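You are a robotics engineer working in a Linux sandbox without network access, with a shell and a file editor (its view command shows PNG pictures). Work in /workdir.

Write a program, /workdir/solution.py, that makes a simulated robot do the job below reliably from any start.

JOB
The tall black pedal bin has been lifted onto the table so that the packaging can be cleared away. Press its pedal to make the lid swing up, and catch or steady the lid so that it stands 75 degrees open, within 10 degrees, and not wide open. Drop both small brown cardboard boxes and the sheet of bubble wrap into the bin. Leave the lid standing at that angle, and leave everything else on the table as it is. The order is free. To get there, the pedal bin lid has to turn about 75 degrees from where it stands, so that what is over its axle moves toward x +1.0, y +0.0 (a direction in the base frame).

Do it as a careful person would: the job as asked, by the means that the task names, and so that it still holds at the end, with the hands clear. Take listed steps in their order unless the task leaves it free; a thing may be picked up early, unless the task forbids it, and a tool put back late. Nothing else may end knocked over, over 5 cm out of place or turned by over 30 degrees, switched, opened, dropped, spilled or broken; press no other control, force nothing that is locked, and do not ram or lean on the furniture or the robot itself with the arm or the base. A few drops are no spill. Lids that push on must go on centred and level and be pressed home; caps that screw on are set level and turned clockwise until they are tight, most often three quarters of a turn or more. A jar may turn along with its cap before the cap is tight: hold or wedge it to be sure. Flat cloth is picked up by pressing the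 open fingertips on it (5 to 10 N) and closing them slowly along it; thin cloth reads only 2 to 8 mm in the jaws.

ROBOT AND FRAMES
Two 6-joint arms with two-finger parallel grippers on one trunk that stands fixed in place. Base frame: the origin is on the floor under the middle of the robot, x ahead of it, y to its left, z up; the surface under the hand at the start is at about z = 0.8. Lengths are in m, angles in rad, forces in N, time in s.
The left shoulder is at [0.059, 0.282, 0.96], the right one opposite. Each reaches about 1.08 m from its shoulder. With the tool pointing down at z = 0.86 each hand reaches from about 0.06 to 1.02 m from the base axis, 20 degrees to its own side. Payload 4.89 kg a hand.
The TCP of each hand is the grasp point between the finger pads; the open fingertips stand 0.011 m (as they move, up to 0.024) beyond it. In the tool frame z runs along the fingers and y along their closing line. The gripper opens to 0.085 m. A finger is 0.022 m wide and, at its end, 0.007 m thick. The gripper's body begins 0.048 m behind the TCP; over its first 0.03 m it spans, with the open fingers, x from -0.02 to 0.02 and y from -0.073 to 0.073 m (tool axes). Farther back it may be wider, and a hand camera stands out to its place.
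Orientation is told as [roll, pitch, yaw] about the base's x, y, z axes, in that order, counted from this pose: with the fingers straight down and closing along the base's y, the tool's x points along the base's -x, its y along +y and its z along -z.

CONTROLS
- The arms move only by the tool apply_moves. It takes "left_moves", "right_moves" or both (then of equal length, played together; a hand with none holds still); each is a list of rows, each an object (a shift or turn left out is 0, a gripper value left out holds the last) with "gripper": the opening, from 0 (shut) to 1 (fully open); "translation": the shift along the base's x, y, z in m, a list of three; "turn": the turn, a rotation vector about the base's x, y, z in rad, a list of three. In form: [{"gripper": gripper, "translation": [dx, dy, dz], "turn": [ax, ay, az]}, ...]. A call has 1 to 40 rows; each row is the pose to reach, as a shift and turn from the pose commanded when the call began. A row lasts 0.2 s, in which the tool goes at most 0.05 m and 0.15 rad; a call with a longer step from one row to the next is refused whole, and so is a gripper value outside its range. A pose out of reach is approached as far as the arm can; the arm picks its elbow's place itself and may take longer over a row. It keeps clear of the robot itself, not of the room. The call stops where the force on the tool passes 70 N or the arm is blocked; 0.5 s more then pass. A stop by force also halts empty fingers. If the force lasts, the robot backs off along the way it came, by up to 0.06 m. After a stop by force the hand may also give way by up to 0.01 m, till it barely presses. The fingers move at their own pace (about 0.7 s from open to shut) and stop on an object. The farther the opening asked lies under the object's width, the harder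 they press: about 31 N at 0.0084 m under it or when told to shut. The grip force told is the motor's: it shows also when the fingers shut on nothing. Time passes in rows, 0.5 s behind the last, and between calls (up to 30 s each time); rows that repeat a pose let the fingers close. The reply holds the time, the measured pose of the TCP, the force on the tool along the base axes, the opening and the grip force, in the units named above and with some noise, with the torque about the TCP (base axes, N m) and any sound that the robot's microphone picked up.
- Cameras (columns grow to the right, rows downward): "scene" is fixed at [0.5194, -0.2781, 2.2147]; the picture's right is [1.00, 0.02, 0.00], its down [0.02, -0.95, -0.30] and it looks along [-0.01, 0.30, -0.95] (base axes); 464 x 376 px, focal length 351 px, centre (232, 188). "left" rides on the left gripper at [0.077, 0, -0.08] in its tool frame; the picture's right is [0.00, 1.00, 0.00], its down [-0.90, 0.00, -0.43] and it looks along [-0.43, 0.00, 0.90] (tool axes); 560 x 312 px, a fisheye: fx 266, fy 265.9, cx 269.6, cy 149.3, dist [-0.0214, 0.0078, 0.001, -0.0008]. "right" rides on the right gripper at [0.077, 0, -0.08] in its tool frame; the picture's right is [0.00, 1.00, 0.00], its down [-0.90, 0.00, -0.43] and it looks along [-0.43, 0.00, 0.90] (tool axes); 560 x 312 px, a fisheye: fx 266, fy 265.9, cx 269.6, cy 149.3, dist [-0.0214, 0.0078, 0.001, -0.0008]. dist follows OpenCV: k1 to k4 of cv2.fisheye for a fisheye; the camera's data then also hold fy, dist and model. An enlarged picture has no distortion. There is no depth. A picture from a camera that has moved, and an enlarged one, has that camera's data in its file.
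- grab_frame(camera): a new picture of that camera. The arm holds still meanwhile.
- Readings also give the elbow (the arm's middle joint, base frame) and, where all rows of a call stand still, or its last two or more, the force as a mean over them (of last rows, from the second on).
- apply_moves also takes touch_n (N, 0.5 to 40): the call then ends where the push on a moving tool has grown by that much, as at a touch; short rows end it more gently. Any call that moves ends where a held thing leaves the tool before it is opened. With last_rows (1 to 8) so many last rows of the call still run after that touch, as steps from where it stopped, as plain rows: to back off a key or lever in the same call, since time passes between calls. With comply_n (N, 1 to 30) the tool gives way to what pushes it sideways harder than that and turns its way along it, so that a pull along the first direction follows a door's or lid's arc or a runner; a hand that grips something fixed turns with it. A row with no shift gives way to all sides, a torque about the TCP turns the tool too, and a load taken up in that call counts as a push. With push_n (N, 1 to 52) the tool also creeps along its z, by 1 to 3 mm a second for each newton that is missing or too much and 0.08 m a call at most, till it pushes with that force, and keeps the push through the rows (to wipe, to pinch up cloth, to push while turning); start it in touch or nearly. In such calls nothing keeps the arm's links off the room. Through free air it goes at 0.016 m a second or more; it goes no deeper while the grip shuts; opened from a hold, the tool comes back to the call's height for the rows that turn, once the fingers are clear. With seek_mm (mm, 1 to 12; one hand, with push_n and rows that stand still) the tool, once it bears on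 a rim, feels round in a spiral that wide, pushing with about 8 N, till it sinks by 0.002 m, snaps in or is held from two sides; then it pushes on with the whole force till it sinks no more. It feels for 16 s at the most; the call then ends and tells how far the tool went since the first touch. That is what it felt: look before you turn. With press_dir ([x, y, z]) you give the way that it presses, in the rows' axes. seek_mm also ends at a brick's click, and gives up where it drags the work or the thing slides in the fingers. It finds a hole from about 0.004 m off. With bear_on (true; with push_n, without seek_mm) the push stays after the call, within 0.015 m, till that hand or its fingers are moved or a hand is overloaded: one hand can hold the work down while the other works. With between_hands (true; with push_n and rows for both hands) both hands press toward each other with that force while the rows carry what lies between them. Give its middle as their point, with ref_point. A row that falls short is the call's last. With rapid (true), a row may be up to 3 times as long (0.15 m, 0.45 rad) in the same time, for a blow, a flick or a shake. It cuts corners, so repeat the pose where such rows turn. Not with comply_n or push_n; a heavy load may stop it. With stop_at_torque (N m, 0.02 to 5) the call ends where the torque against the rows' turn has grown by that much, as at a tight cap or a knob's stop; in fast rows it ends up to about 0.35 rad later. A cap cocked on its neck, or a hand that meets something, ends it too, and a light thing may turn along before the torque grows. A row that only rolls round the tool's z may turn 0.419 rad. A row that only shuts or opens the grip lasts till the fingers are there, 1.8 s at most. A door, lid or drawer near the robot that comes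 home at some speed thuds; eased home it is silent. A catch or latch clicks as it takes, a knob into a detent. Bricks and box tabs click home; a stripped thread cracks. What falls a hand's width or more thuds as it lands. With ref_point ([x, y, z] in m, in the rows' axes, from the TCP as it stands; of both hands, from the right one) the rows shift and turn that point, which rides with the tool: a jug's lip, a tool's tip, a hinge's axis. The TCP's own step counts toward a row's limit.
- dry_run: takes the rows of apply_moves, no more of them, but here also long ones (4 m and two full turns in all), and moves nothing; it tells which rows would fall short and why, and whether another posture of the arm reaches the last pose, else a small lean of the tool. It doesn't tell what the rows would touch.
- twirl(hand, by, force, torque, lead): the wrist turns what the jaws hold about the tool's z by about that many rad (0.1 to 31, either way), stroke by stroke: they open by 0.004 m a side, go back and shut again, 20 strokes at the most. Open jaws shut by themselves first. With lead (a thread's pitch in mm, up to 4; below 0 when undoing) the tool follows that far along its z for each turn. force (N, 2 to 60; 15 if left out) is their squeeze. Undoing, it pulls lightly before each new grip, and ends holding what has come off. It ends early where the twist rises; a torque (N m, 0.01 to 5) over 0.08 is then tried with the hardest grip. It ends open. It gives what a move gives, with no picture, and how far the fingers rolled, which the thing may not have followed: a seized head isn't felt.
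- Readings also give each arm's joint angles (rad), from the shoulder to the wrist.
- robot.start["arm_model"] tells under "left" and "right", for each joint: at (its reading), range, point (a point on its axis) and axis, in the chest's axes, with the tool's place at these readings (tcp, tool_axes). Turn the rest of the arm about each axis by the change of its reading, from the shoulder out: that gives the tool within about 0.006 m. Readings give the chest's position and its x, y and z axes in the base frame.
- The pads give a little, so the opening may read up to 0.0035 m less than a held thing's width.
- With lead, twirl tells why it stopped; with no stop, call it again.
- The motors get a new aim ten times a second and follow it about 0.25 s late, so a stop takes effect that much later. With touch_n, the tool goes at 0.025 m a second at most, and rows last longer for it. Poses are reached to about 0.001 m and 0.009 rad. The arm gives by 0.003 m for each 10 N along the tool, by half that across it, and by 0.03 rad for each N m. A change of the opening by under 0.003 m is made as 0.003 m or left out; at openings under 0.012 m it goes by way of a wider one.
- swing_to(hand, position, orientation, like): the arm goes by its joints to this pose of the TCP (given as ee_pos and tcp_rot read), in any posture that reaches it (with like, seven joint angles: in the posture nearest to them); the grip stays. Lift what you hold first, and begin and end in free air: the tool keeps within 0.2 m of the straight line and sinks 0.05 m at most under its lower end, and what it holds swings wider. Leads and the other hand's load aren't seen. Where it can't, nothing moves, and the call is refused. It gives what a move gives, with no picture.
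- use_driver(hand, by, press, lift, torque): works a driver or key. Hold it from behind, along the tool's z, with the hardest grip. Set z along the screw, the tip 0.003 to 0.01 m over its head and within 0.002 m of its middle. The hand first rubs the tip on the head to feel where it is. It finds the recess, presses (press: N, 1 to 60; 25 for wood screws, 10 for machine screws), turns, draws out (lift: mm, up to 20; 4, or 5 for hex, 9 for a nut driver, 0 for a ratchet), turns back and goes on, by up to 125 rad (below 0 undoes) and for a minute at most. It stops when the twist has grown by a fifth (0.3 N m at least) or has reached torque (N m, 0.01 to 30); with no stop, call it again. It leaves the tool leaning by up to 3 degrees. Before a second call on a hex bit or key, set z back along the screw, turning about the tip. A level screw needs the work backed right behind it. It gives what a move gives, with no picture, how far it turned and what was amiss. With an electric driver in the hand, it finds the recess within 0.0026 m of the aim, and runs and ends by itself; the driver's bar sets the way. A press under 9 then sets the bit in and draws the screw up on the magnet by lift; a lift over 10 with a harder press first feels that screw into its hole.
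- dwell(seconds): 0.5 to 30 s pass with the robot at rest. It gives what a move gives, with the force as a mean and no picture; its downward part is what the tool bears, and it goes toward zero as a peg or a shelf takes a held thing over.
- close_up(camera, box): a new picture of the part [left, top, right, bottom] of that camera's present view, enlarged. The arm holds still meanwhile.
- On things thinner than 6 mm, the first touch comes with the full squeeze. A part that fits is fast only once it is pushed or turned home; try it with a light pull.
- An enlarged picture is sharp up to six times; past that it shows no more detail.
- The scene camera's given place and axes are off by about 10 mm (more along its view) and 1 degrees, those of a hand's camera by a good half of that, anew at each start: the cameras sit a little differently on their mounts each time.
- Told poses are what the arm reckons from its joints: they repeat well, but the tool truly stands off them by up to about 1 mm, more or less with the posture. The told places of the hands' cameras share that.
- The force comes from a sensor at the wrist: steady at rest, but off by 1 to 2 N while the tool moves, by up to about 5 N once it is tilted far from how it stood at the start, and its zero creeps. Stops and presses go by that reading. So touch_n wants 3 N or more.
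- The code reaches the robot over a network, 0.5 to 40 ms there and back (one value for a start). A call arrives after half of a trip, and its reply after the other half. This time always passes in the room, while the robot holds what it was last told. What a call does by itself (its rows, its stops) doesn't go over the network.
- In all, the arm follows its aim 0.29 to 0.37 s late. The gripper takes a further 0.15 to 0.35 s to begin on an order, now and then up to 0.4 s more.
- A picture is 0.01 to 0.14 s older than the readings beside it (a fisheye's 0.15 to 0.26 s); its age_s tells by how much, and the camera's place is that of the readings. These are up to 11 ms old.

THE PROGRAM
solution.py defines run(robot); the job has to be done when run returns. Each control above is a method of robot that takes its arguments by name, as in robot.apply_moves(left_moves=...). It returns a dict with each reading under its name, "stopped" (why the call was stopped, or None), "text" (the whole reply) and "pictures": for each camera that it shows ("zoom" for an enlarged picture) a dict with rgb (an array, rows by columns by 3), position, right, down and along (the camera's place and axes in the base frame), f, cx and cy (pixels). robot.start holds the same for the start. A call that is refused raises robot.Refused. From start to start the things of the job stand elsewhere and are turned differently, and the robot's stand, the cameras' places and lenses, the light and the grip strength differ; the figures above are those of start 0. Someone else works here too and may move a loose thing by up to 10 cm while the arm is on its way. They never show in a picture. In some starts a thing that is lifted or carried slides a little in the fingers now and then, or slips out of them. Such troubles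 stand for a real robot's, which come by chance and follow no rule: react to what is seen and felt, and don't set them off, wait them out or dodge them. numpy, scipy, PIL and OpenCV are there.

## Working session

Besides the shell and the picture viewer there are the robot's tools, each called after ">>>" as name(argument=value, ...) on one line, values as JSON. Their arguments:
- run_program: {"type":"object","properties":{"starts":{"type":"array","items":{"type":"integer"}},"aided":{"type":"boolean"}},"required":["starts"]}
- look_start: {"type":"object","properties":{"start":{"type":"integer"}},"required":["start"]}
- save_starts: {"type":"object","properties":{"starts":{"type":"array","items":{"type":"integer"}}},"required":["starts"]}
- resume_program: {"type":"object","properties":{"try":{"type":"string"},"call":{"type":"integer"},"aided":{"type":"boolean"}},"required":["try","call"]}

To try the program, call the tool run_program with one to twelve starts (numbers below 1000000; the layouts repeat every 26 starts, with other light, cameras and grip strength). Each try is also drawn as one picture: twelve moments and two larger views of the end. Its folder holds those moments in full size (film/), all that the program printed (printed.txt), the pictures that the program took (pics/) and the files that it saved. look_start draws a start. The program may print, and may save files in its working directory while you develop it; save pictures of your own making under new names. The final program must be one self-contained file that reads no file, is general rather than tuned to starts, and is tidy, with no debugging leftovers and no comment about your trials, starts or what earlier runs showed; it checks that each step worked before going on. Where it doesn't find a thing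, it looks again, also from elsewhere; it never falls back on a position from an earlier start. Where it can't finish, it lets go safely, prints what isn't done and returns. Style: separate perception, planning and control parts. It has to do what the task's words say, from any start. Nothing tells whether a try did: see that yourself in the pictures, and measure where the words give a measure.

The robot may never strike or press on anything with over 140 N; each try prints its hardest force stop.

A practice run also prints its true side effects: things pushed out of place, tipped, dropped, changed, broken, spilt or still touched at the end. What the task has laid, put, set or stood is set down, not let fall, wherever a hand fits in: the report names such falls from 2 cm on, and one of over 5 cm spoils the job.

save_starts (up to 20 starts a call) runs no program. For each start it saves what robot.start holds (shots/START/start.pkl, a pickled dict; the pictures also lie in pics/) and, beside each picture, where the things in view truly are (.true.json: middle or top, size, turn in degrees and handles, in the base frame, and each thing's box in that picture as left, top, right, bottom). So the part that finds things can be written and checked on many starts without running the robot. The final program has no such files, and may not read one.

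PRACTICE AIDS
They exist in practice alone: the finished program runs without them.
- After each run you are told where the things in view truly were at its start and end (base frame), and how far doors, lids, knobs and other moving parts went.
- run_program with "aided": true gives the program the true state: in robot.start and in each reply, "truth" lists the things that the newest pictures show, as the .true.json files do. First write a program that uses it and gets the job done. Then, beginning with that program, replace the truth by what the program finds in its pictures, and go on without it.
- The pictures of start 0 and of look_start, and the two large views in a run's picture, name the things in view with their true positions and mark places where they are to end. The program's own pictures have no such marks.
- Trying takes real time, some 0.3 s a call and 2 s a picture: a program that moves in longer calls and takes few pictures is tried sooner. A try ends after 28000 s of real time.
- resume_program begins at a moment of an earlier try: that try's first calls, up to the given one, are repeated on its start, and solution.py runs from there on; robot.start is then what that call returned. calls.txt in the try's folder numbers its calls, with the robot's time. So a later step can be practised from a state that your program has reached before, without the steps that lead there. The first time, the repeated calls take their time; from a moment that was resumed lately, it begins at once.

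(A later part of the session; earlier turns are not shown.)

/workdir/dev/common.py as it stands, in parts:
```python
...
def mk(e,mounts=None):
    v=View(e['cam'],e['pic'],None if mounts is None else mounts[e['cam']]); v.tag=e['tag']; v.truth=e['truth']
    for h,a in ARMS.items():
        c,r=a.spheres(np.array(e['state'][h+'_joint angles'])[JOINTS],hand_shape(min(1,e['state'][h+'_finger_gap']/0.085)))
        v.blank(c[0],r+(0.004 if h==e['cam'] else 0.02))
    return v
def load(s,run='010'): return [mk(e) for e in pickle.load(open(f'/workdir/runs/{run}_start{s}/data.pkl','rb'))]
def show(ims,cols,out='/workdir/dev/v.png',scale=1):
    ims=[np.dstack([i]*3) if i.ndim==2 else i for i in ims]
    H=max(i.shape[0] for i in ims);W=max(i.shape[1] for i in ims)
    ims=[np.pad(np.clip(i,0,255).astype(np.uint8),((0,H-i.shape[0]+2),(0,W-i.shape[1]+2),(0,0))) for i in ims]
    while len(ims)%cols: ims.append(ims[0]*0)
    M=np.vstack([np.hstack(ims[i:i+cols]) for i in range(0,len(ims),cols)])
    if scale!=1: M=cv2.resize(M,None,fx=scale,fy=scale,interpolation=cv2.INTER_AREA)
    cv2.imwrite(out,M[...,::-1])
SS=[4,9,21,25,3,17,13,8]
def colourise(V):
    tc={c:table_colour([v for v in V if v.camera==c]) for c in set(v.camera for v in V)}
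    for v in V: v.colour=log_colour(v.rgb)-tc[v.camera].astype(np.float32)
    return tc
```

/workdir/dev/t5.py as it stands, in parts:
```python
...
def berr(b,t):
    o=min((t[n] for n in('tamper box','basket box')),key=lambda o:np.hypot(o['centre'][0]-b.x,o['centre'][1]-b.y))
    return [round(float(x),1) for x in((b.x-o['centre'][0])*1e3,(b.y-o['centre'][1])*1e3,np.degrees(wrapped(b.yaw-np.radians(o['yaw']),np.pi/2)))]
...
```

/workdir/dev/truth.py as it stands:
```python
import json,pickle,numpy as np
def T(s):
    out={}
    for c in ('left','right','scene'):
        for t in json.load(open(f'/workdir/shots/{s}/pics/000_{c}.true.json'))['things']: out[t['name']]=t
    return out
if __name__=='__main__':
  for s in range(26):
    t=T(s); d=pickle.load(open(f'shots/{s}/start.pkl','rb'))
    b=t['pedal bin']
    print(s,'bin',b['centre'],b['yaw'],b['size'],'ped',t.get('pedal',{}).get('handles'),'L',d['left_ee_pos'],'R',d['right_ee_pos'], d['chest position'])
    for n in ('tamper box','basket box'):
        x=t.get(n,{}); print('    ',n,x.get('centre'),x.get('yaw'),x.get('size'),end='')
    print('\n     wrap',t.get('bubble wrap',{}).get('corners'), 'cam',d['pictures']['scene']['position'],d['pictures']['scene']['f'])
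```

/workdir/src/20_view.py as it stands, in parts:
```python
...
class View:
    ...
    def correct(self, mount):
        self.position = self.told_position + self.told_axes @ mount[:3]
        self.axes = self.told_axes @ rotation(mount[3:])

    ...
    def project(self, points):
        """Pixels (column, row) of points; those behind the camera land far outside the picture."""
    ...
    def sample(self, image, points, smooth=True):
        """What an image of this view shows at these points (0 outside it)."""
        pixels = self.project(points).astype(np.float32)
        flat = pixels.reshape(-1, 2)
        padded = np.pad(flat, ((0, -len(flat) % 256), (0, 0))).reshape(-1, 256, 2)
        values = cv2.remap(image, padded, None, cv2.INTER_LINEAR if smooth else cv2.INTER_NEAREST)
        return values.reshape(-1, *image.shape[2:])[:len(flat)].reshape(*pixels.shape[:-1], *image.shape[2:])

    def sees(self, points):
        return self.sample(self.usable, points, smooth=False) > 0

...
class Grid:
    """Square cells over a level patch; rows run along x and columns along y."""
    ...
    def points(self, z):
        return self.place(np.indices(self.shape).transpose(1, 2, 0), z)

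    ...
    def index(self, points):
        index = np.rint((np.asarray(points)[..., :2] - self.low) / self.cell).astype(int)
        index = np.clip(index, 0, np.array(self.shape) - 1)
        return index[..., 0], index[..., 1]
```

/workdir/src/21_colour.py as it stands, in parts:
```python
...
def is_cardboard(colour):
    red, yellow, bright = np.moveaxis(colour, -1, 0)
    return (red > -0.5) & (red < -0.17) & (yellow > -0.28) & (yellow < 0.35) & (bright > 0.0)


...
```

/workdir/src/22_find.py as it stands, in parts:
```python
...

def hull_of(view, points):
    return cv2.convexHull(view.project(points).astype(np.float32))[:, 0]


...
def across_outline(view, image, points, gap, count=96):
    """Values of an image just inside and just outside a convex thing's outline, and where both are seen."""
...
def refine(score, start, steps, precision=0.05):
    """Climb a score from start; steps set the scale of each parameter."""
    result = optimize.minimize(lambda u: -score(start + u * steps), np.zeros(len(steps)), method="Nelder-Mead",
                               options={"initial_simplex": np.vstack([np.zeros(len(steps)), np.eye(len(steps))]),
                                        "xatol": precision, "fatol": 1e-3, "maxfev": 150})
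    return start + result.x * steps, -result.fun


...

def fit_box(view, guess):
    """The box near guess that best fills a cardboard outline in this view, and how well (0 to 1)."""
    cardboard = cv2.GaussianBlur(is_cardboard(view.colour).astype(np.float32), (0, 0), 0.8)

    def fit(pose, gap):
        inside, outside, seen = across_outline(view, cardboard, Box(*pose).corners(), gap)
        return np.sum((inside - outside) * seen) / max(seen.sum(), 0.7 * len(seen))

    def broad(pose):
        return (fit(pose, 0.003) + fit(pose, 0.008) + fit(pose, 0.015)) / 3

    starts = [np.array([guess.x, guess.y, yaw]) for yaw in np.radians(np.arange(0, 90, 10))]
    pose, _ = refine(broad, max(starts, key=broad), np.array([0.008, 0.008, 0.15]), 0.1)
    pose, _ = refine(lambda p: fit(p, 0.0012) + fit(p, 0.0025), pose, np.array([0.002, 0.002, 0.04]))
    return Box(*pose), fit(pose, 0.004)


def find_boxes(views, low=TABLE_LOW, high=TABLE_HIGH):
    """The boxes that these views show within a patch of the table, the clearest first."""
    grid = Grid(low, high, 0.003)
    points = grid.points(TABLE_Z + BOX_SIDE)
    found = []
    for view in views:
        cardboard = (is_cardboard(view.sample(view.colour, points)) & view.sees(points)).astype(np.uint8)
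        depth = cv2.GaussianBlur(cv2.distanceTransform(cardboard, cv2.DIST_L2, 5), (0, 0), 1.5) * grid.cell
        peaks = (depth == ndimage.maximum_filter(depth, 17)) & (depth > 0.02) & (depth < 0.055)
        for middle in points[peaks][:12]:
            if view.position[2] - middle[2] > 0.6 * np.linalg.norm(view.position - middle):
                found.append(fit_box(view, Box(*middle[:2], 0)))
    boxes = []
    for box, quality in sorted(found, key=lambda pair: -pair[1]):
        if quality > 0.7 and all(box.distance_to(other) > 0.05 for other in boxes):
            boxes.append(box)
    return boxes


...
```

```bash
cd /workdir; sed -i 's/\.reshape(\*pixels.shape\[:-1\], \*image.shape\[2:\])/.reshape(pixels.shape[:-1] + image.shape[2:])/' src/20_view.py; cd dev; python3 t5.py
```

```text
4 lid [2. 4.] bin [1.4 4.6] -0.4 0.8
   scene [[1.4, 1.7, 0.8]] 0.2
   hands [[2.4, -0.5, -1.9]]
   hover []
   hover [([0.2, 1.7, 0.2], 0.77)]
9 lid [-2.  2.] bin [-1.4 -0.5] -0.6 0.8
   scene [[-1.7, -1.0, 0.5], [-1.7, -0.0, 0.0]] 0.2
   hands [[1.6, -1.9, -1.5], [1.1, -5.5, 3.8]]
   hover [([2.2, 1.3, -0.3], 0.79)]
   hover [([0.4, 0.4, 0.2], 0.78)]
21 lid [4. 3.] bin [-0.4  2.2] -0.4 0.8
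   scene [[-1.3, 0.0, -0.5], [-1.5, -0.8, -0.6]] 0.2
   hands [[-0.7, 0.9, 1.0], [6.1, -2.4, -0.8]]
   hover [([4.0, 0.7, -0.2], 0.99)]
   hover [([1.0, 0.1, -0.7], 0.88)]
25 lid [-10.   0.] bin [4.  3.1] 1.0 0.8
   scene [[2.8, -0.5, 0.6]] 0.2
   hands [[0.3, 1.2, -0.3], [-0.7, -1.9, -4.7]]
   hover [([2.7, 1.1, -0.5], 0.83)]
   hover [([0.6, 1.3, -0.2], 0.71)]
3 lid [-5.  5.] bin [2.1 1.1] 0.5 0.8
   scene [[1.1, -0.9, -0.6]] 0.2
   hands [[0.5, -0.3, -1.4]]
   hover [([2.2, 0.7, 0.0], 0.73)]
   hover [([1.1, 0.4, 0.7], 1.0)]
17 lid [-3. -4.] bin [0.1 0.7] -0.3 0.8
   scene [[-1.4, 0.5, -0.4]] 0.5
   hands [[1.0, 1.9, -0.3], [-3.6, 3.5, 0.6]]
   hover [([0.7, 1.2, -0.0], 1.0)]
   hover [([-0.1, 2.0, 0.6], 0.81)]
13 lid [-5.  0.] bin [1.3 0.9] 1.0 0.8
   scene [[1.6, -1.4, -0.2], [0.8, -1.5, -0.5]] 0.1
   hands [[2.5, 2.5, 0.4]]
   hover [([2.3, 0.6, -0.7], 0.98)]
   hover [([-0.1, -0.1, 0.4], 0.89), ([0.8, -2.3, -0.6], 0.85)]
8 lid [-5.  0.] bin [-1.3 -0.4] 0.0 0.8
   scene [[0.7, -3.7, -0.0], [-1.1, -2.4, 1.5]] 0.2
   hands [[-1.0, -5.0, 1.3]]
   hover [([1.7, -1.2, -0.0], 1.0)]
   hover [([0.4, 0.4, 0.7], 0.72)]
```

```bash
cd /workdir; cat > dev/t6.py <<'E'
exec(open('/workdir/dev/common.py').read())
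M=pickle.load(open('/workdir/dev/mounts.pkl','rb'))
ims=[]
for s,tag,n in ((4,'tile','tamper box'),(4,'tile','basket box'),(25,'tile','basket box'),(25,'tile','tamper box'),(3,'tile','tamper box'),(3,'tile','basket box'),(17,'tile','basket box'),(4,'tamper box','tamper box'),(25,'basket box','basket box'),(8,'basket box','basket box')):
    V=load(s); colourise(V); t=V[-1].truth
    for v in V: v.correct(M[s][v.camera])
    c=np.array(t[n]['centre']); vs=[v for v in V if v.tag==tag]; v=min(vs,key=lambda v:np.linalg.norm(v.project(c)-v.size/2))
    P=Grid(c-0.08,c+0.08,0.001).points(0.866); col=v.sample(v.colour,P); m=is_cardboard(col)
    im=v.sample(v.rgb,P); im[~v.sees(P),2]+=100
    ims.append(np.vstack([im,np.dstack([m*255]*3),np.dstack([(col[...,0]+0.6)*300]*3),np.dstack([(col[...,2]+1)*100]*3)]))
show(ims,10,scale=1.1)
E
cd dev; python3 t6.py
```

```text
(no output)
```

View /workdir/dev/v.png

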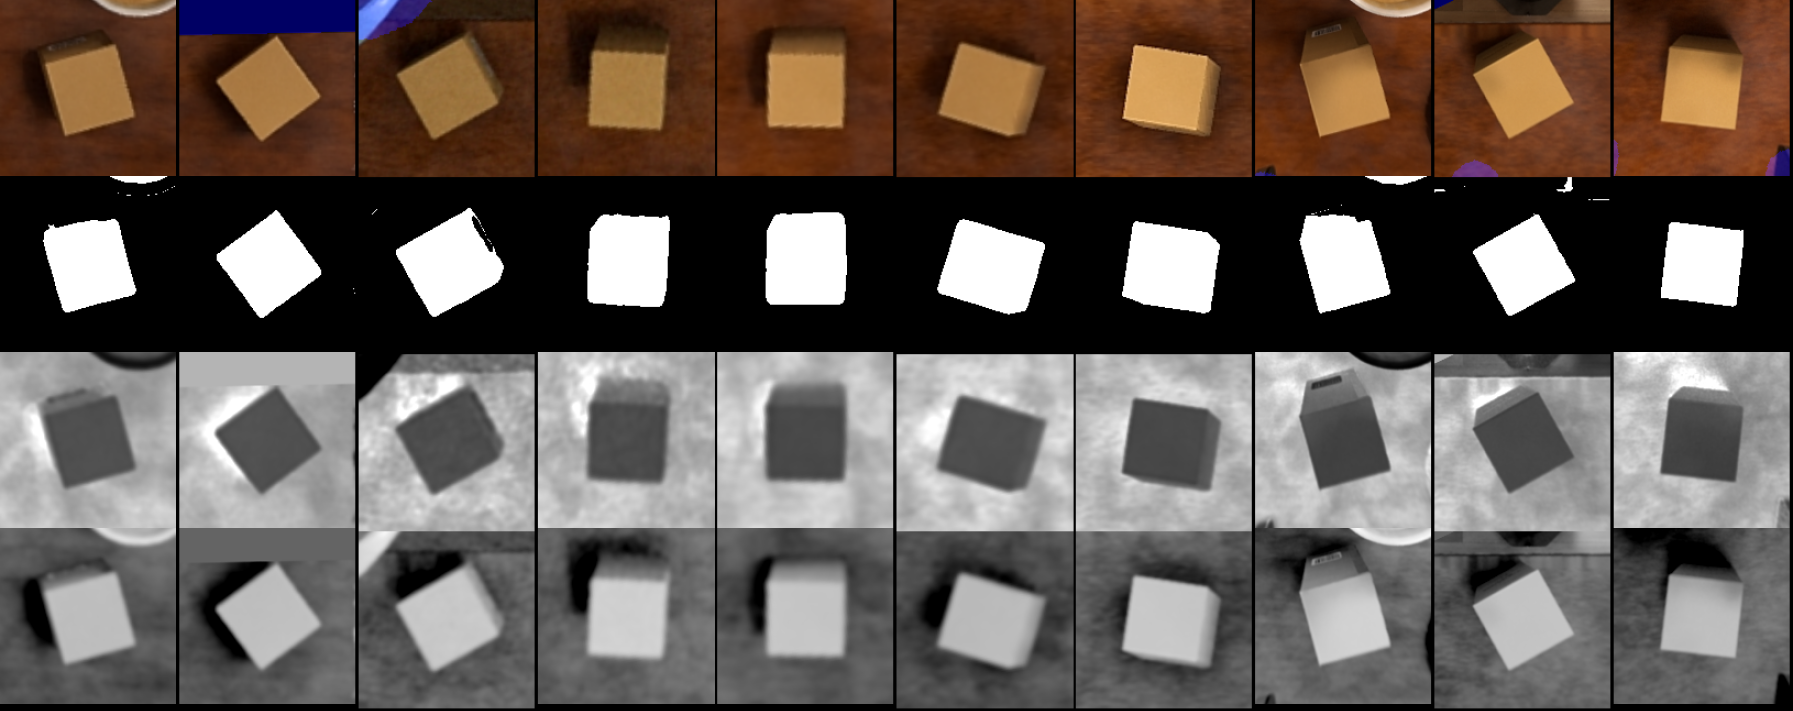

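```bash
cd /workdir; python3 - <<'E'
import re
s=open('src/22_find.py').read()
a=s.index('def fit_box'); b=s.index('def find_boxes')
s=s[:a]+'''def fit_box(view, guess):
    """The box near guess that best fits this view, and how well (about 1 for a true box).

    A side face may look like the top or like the table, so the top's outline and the whole outline both count."""
    red, yellow, bright = np.moveaxis(view.colour, -1, 0)
    tan = np.clip((bright - red) / 1.2, 0, 1) * np.clip((yellow + 0.4) / 0.15, 0, 1)

    def fit(pose, gap):
        corners = Box(*pose).corners()
        found = [across_outline(view, tan, points, gap, 64) for points in (corners[4:], corners)]
        return sum(np.sum((inside - outside) * seen) / max(seen.sum(), 50) for inside, outside, seen in found) / 1.6

    def broad(pose):
        return (fit(pose, 0.004) + fit(pose, 0.012)) / 2

    starts = [np.array([guess.x, guess.y, yaw]) for yaw in np.radians(np.arange(0, 90, 10))]
    pose, _ = refine(broad, max(starts, key=broad), np.array([0.008, 0.008, 0.15]), 0.1)
    pose, _ = refine(lambda p: fit(p, 0.0012) + fit(p, 0.003), pose, np.array([0.003, 0.003, 0.04]))
    return Box(*pose), fit(pose, 0.004)


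'''+s[b:]
s=s.replace("quality > 0.7 and","quality > BOX_QUALITY and")
s=s.replace("def hull_of","BOX_QUALITY = 0.62\n\n\ndef hull_of",1)
open('src/22_find.py','w').write(s)
s=open('src/21_colour.py').read()
s=s.replace("(red < -0.17) & (yellow > -0.28) & (yellow < 0.35) & (bright > 0.0)","(red < -0.2) & (yellow > -0.28) & (yellow < 0.35) & (bright > 0.35)")
open('src/21_colour.py','w').write(s)
E
cat > dev/t7.py <<'E'
exec(open('/workdir/dev/t5.py').read().split('ims=[]')[0])
from truth import T
Q={}
_f=fit_box
def fit_box(v,g):
    b,q=_f(v,g); e=berr(b,v.truth); good=np.hypot(*e[:2])<(45 if v.tag=='raw' else 12)
    Q.setdefault((v.camera=='scene',v.tag if v.tag in('raw','tile') else 'hover' if 'box' in v.tag else 'far',good),[]).append((round(float(q),2),cur,e,round(b.x,2),round(b.y,2))); return b,q
for cur in SS:
    V=load(cur); colourise(V)
    for v in V: v.correct(M[cur][v.camera]); v.truth=V[-1].truth
    find_boxes([v for v in V if not(v.camera=='scene' and v.tag!='tile')])
for cur in range(26):
    d=pickle.load(open(f'/workdir/shots/{cur}/start.pkl','rb')); v=mk(dict(cam='scene',pic=d['pictures']['scene'],tag='raw',truth=T(cur),state=d)); colourise([v]); find_boxes([v])
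for k in sorted(Q):
    r=sorted(Q[k]); print(k,len(r),np.percentile([x[0] for x in r],[0,10,50,90,100]))
    if k[2]: print('   err',np.percentile(np.abs([x[2] for x in r if x[0]>0.62]),[50,90,100],axis=0).T.tolist())
    else: print('   ',r[-4:])
E
cd dev; python3 t7.py
```

```text
(False, 'far', np.False_) 63 [0.08  0.144 0.39  0.49  0.56 ]
    [(0.51, 4, [-103.5, 37.4, 11.0], np.float64(0.78), np.float64(0.08)), (0.52, 21, [83.2, 176.5, 43.9], np.float64(0.83), np.float64(-0.27)), (0.53, 25, [221.7, 200.6, 24.6], np.float64(0.78), np.float64(0.02)), (0.56, 9, [117.0, 172.2, 7.3], np.float64(0.78), np.float64(0.07))]
(False, 'far', np.True_) 97 [0.38  0.55  0.68  0.858 1.24 ]
   err [[1.3, 3.060000000000001, 7.0], [1.3, 3.6400000000000006, 8.5], [0.4, 1.4400000000000006, 3.4]]
(False, 'hover', np.False_) 1 [0.39 0.39 0.39 0.39 0.39]
    [(0.39, 4, [-99.3, 56.1, -43.8], np.float64(0.79), np.float64(0.09))]
(False, 'hover', np.True_) 18 [0.65  0.783 0.925 0.98  0.99 ]
   err [[0.75, 2.46, 2.9], [0.6, 1.36, 1.6], [0.2, 0.5, 0.5]]
(True, 'raw', np.False_) 50 [0.03  0.168 0.34  0.414 0.55 ]
    [(0.46, 20, [62.3, 344.9, -25.7], np.float64(0.83), np.float64(0.03)), (0.47, 3, [-124.5, 92.8, 15.5], np.float64(0.8), np.float64(-0.02)), (0.52, 5, [109.1, 205.7, 13.4], np.float64(0.82), np.float64(0.0)), (0.55, 25, [219.2, 196.4, -34.0], np.float64(0.78), np.float64(0.02))]
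(True, 'raw', np.True_) 52 [0.62  0.742 0.87  0.98  1.11 ]
   err [[7.6, 25.7, 32.0], [8.3, 20.5, 41.2], [0.7, 1.6, 2.4]]
(True, 'tile', np.False_) 10 [0.22  0.229 0.315 0.362 0.47 ]
    [(0.32, 9, [110.1, 187.3, 20.2], np.float64(0.77), np.float64(0.09)), (0.35, 3, [-158.4, 114.1, 40.4], np.float64(0.77), np.float64(0.0)), (0.35, 8, [148.4, 206.9, 0.3], np.float64(0.84), np.float64(-0.04)), (0.47, 25, [220.6, 204.9, -41.9], np.float64(0.78), np.float64(0.03))]
(True, 'tile', np.True_) 16 [0.81 0.84 0.97 1.05 1.2 ]
   err [[1.05, 1.85, 2.9], [0.7, 1.9, 2.6], [0.35, 0.7, 0.8]]
```

```bash
cd /workdir && ls -la . src dev runs && wc -l src/*.py && cat src/00_head.py src/05_const.py src/10_geometry.py src/15_things.py src/20_view.py
```

```text
.:
total 44
drwxr-xr-x  8 agent agent  4096 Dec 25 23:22 .
drwxr-xr-x 22 root  root   4096 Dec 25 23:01 ..
drwxr-xr-x  2 agent agent  4096 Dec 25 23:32 dev
drwxr-xr-x  2 agent agent  4096 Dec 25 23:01 pics
drwxr-xr-x 20 agent agent  4096 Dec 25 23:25 runs
drwxr-xr-x 28 agent agent  4096 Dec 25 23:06 shots
-rw-r--r--  1 agent agent 11768 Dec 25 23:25 solution.py
drwxr-xr-x  2 agent agent  4096 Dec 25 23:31 src
drwxr-xr-x  3 agent agent  4096 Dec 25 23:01 start0

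dev:
total 12876
drwxr-xr-x 2 agent agent    4096 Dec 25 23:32 .
drwxr-xr-x 8 agent agent    4096 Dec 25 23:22 ..
-rw-r--r-- 1 agent agent    1500 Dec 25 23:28 common.py
-rw-r--r-- 1 agent agent     789 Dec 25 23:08 e1.py
-rw-r--r-- 1 agent agent    1618 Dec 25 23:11 e2.py
-rw-r--r-- 1 agent agent    2862 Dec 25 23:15 e3.py
-rw-r--r-- 1 agent agent     193 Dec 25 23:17 e4.py
-rw-r--r-- 1 agent agent    1077 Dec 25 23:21 e5.py
-rw-r--r-- 1 agent agent    1170 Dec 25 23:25 e6.py
-rw-r--r-- 1 agent agent    1857 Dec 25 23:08 lib0.py
-rw-r--r-- 1 agent agent    3299 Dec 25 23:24 lib1.py
-rw-r--r-- 1 agent agent 4147010 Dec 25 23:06 m_a.png
-rw-r--r-- 1 agent agent 4316946 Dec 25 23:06 m_b.png
-rw-r--r-- 1 agent agent 3694021 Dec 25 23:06 m_c.png
-rw-r--r-- 1 agent agent    1135 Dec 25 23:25 mock0.py
-rw-r--r-- 1 agent agent     556 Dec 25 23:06 mont.py
-rw-r--r-- 1 agent agent    2107 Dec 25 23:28 mounts.pkl
-rw-r--r-- 1 agent agent     840 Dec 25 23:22 ov.py
-rw-r--r-- 1 agent agent     651 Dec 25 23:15 sheet.py
-rw-r--r-- 1 agent agent     226 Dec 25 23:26 t1.py
-rw-r--r-- 1 agent agent    1316 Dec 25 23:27 t2.py
-rw-r--r-- 1 agent agent     998 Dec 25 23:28 t3.py
-rw-r--r-- 1 agent agent    1338 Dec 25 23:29 t4.py
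-rw-r--r-- 1 agent agent    1416 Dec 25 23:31 t5.py
-rw-r--r-- 1 agent agent     881 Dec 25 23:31 t6.py
-rw-r--r-- 1 agent agent    1028 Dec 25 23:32 t7.py
-rw-r--r-- 1 agent agent    1120 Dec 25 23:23 t_kin.py
-rw-r--r-- 1 agent agent     760 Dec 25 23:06 truth.py
-rw-r--r-- 1 agent agent  921203 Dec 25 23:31 v.png

runs:
total 80
drwxr-xr-x 20 agent agent 4096 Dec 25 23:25 .
drwxr-xr-x  8 agent agent 4096 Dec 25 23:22 ..
drwxr-xr-x  4 agent agent 4096 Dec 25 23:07 003_start0
drwxr-xr-x  4 agent agent 4096 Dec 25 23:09 004_start0
drwxr-xr-x  4 agent agent 4096 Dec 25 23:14 005_start0
drwxr-xr-x  4 agent agent 4096 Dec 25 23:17 006_start0
drwxr-xr-x  3 agent agent 4096 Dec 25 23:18 007_start0
drwxr-xr-x  4 agent agent 4096 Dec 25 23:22 008_start0
drwxr-xr-x  4 agent agent 4096 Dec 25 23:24 009_start21
drwxr-xr-x  4 agent agent 4096 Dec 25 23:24 009_start25
drwxr-xr-x  4 agent agent 4096 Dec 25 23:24 009_start4
drwxr-xr-x  4 agent agent 4096 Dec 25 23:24 009_start9
drwxr-xr-x  4 agent agent 4096 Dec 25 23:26 010_start13
drwxr-xr-x  4 agent agent 4096 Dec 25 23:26 010_start17
drwxr-xr-x  4 agent agent 4096 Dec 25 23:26 010_start21
drwxr-xr-x  4 agent agent 4096 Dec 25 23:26 010_start25
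drwxr-xr-x  4 agent agent 4096 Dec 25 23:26 010_start3
drwxr-xr-x  4 agent agent 4096 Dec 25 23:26 010_start4
drwxr-xr-x  4 agent agent 4096 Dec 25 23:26 010_start8
drwxr-xr-x  4 agent agent 4096 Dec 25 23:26 010_start9

src:
total 60
drwxr-xr-x 2 agent agent 4096 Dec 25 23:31 .
drwxr-xr-x 8 agent agent 4096 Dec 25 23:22 ..
-rw-r--r-- 1 agent agent  164 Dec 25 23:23 00_head.py
-rw-r--r-- 1 agent agent  759 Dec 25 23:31 05_const.py
-rw-r--r-- 1 agent agent  944 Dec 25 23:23 10_geometry.py
-rw-r--r-- 1 agent agent 2379 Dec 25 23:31 15_things.py
-rw-r--r-- 1 agent agent 4984 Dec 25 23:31 20_view.py
-rw-r--r-- 1 agent agent 5595 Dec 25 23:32 21_colour.py
-rw-r--r-- 1 agent agent 9371 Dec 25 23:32 22_find.py
-rw-r--r-- 1 agent agent 6191 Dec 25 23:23 30_kin.py
    8 src/00_head.py
   23 src/05_const.py
   32 src/10_geometry.py
   68 src/15_things.py
   99 src/20_view.py
  112 src/21_colour.py
  184 src/22_find.py
  109 src/30_kin.py
  635 total
import itertools
from dataclasses import dataclass

import cv2
import numpy as np
from scipy import ndimage, optimize
from scipy.spatial.transform import Rotation

# ======================================================================
# What is known of the things of the job (m, rad)
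# ======================================================================

TABLE_Z = 0.8
TABLE_LOW, TABLE_HIGH = (0.16, -0.85), (1.2, 0.85)        # the stretch of table that is searched
HANDS = ("right", "left")
JAW_SPAN = 0.085

BIN_RADIUS = 0.125
RIM_Z = TABLE_Z + 0.345
HINGE_Z = TABLE_Z + 0.349
LID_PROFILE = ((0.125, -0.003), (0.125, 0.003), (0.105, 0.019), (0.06, 0.029), (0.0, 0.032))   # radius, height
TAB_REACH, TAB_HALF_WIDTH = 0.145, 0.037
PEDAL_NEAR, PEDAL_FAR, PEDAL_HALF_WIDTH = 0.128, 0.173, 0.046
PEDAL_Z = TABLE_Z + 0.045
PEDAL_TRAVEL = 0.029

BOX_COUNT = 2
BOX_SIDE = 0.067
WRAP_AREA = 0.02
WRAP_Z = TABLE_Z + 0.006

# ======================================================================
# Geometry helpers
# ======================================================================

UP = np.array([0.0, 0.0, 1.0])
TOOL_DOWN = np.diag([-1.0, 1.0, -1.0])


def rotation(vector):
    return Rotation.from_rotvec(vector).as_matrix()


def rotation_vector(matrix):
    return Rotation.from_matrix(matrix).as_rotvec()


def heading(angle):
    """Level unit vector at this angle from the base's x."""
    return np.array([np.cos(angle), np.sin(angle), 0.0])


def tool_axes(yaw=0.0, tilt=0.0, toward=0.0):
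    """Axes of a tool that points down, is turned by yaw and then tips its fingers toward a heading."""
    return rotation(tilt * np.cross(heading(toward), UP)) @ rotation(yaw * UP) @ TOOL_DOWN


def at_height(point, z):
    return np.array([point[0], point[1], z])


def wrapped(angle, period=2 * np.pi):
    return (angle + period / 2) % period - period / 2
def rectangle(near, far, half_width):
    return np.array([[near, -half_width], [far, -half_width], [far, half_width], [near, half_width]])


def circle(radius, count=36):
    turn = np.linspace(0, 2 * np.pi, count, endpoint=False)
    return radius * np.column_stack([np.cos(turn), np.sin(turn)])


@dataclass
class Placed:
    """Something that stands at (x, y) and faces along yaw."""
    x: float
    y: float
    yaw: float

    @property
    def front(self):
        return heading(self.yaw)

    def at(self, level, z):
        """Base-frame points for (ahead, left) places in the thing's own frame, at the height z."""
        return np.array([self.x, self.y, z]) + np.asarray(level) @ np.array([self.front, heading(self.yaw + np.pi / 2)])

    def middle(self, z=TABLE_Z):
        return np.array([self.x, self.y, z])

    def distance_to(self, other):
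        return np.hypot(self.x - other.x, self.y - other.y)


class Box(Placed):
    def corners(self):
        square = rectangle(-BOX_SIDE / 2, BOX_SIDE / 2, BOX_SIDE / 2)
        return np.vstack([self.at(square, TABLE_Z), self.at(square, TABLE_Z + BOX_SIDE)])


@dataclass
class Wrap(Placed):
    """yaw runs along the sheet's length."""
    outline: np.ndarray

    def corners(self):
        return self.outline


class Bin(Placed):
    """yaw points from the middle to the pedal; the hinge is on the other side."""

    def lid_frame(self, angle):
        """The hinge, and as columns the lid's axes: toward its tab, along the hinge, out of its top."""
        left = heading(self.yaw + np.pi / 2)
        return self.at([-BIN_RADIUS, 0], HINGE_Z), rotation(-angle * left) @ np.column_stack([self.front, left, UP])

    def on_lid(self, angle, local):
        hinge, axes = self.lid_frame(angle)
        return hinge + np.asarray(local) @ axes.T

    def lid_points(self, angle):
        dome = [np.column_stack([circle(radius) + [BIN_RADIUS, 0], np.full(36, z)]) for radius, z in LID_PROFILE]
        tab = np.column_stack([rectangle(0.12, TAB_REACH, TAB_HALF_WIDTH) + [BIN_RADIUS, 0], np.full(4, 0.002)])
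        return self.on_lid(angle, np.vstack(dome + [tab]))

    def body_points(self):
        return np.vstack([self.at(circle(BIN_RADIUS), TABLE_Z), self.at(circle(BIN_RADIUS), HINGE_Z)])

    def pedal_points(self):
        return self.at(rectangle(PEDAL_NEAR, PEDAL_FAR, PEDAL_HALF_WIDTH), PEDAL_Z)
# ======================================================================
# Perception: pictures and their cameras
# ======================================================================

class View:
    """A picture with its camera. mount is the camera's error: a shift and a turn in its own axes."""

    def __init__(self, camera, picture, mount=None):
        self.camera = camera
        self.rgb = np.asarray(picture["rgb"], np.float32)
        self.told_position = np.array(picture["position"], float)
        self.told_axes = np.column_stack([picture["right"], picture["down"], picture["along"]])
        self.focal = np.array([picture["f"], picture.get("fy", picture["f"])])
        self.centre = np.array([picture["cx"], picture["cy"]]) - 0.5
        self.dist = np.array(picture["dist"]) if picture.get("model") == "fisheye" else None
        self.size = np.array(self.rgb.shape[1::-1])
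        self.usable = np.ones(self.rgb.shape[:2], np.uint8)
        if self.dist is not None:
            columns, rows = np.meshgrid(*map(np.arange, self.size))
            self.usable[np.hypot(columns - self.centre[0], rows - self.centre[1]) > 1.0 * self.focal[0]] = 0
        self.correct(np.zeros(6) if mount is None else mount)

    def correct(self, mount):
        self.position = self.told_position + self.told_axes @ mount[:3]
        self.axes = self.told_axes @ rotation(mount[3:])

    def _bent(self, angle):
        return angle * (1 + sum(k * angle ** (2 * i + 2) for i, k in enumerate(self.dist)))

    def project(self, points):
        """Pixels (column, row) of points; those behind the camera land far outside the picture."""
        local = (np.asarray(points) - self.position) @ self.axes
        depth = np.maximum(local[..., 2:], 1e-3)
        plane = local[..., :2] / depth
        if self.dist is not None:
            slope = np.linalg.norm(plane, axis=-1, keepdims=True) + 1e-9
            plane = plane * self._bent(np.arctan(slope)) / slope
        return np.where(local[..., 2:] > 1e-3, plane * self.focal + self.centre, -1e4)

    def rays(self, pixels):
        plane = (np.asarray(pixels, float) - self.centre) / self.focal
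        if self.dist is not None:
            bent = np.linalg.norm(plane, axis=-1, keepdims=True) + 1e-9
            angle = bent
            for _ in range(4):
                angle = angle + bent - self._bent(angle)
            plane = plane * np.tan(np.minimum(angle, 1.5)) / bent
        return np.concatenate([plane, np.ones_like(plane[..., :1])], axis=-1) @ self.axes.T

    def on_level(self, pixels, z):
        """Where the rays of these pixels meet the level z."""
        rays = self.rays(pixels)
        return self.position + rays * (z - self.position[2]) / np.minimum(rays[..., 2:], -1e-3)

    def sample(self, image, points, smooth=True):
        """What an image of this view shows at these points (0 outside it)."""
        pixels = self.project(points).astype(np.float32)
        flat = pixels.reshape(-1, 2)
        padded = np.pad(flat, ((0, -len(flat) % 256), (0, 0))).reshape(-1, 256, 2)
        values = cv2.remap(image, padded, None, cv2.INTER_LINEAR if smooth else cv2.INTER_NEAREST)
        return values.reshape(-1, *image.shape[2:])[:len(flat)].reshape(pixels.shape[:-1] + image.shape[2:])

    def sees(self, points):
        return self.sample(self.usable, points, smooth=False) > 0

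    def blank(self, centres, radii):
        """Mark what these spheres hide as not usable."""
        for centre, radius in zip(centres, radii):
            toward = centre - self.position
            distance = np.linalg.norm(toward)
            if distance < 1.2 * radius or toward @ self.axes[:, 2] < 0.3 * distance:
                continue
            u = np.cross(toward, self.axes[:, 0])
            v = np.cross(toward, u)
            turn = np.linspace(0, 2 * np.pi, 16, endpoint=False)[:, None]
            ring = np.cos(turn) * u / np.linalg.norm(u) + np.sin(turn) * v / np.linalg.norm(v)
            outline = self.project(centre + ring * radius / np.sqrt(1 - (radius / distance) ** 2))
            if outline.min() > -1e4:
                cv2.fillConvexPoly(self.usable, np.clip(outline, -2e3, 2e3).astype(np.int32), 0)


class Grid:
    """Square cells over a level patch; rows run along x and columns along y."""

    def __init__(self, low, high, cell):
        self.low, self.cell = np.array(low[:2], float), cell
        self.shape = tuple(np.ceil((np.array(high[:2]) - self.low) / cell).astype(int))

    def points(self, z):
        return self.place(np.indices(self.shape).transpose(1, 2, 0), z)

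    def place(self, index, z):
        level = self.low + np.asarray(index) * self.cell
        return np.concatenate([level, np.full_like(level[..., :1], z)], axis=-1)

    def index(self, points):
        index = np.rint((np.asarray(points)[..., :2] - self.low) / self.cell).astype(int)
        index = np.clip(index, 0, np.array(self.shape) - 1)
        return index[..., 0], index[..., 1]
```

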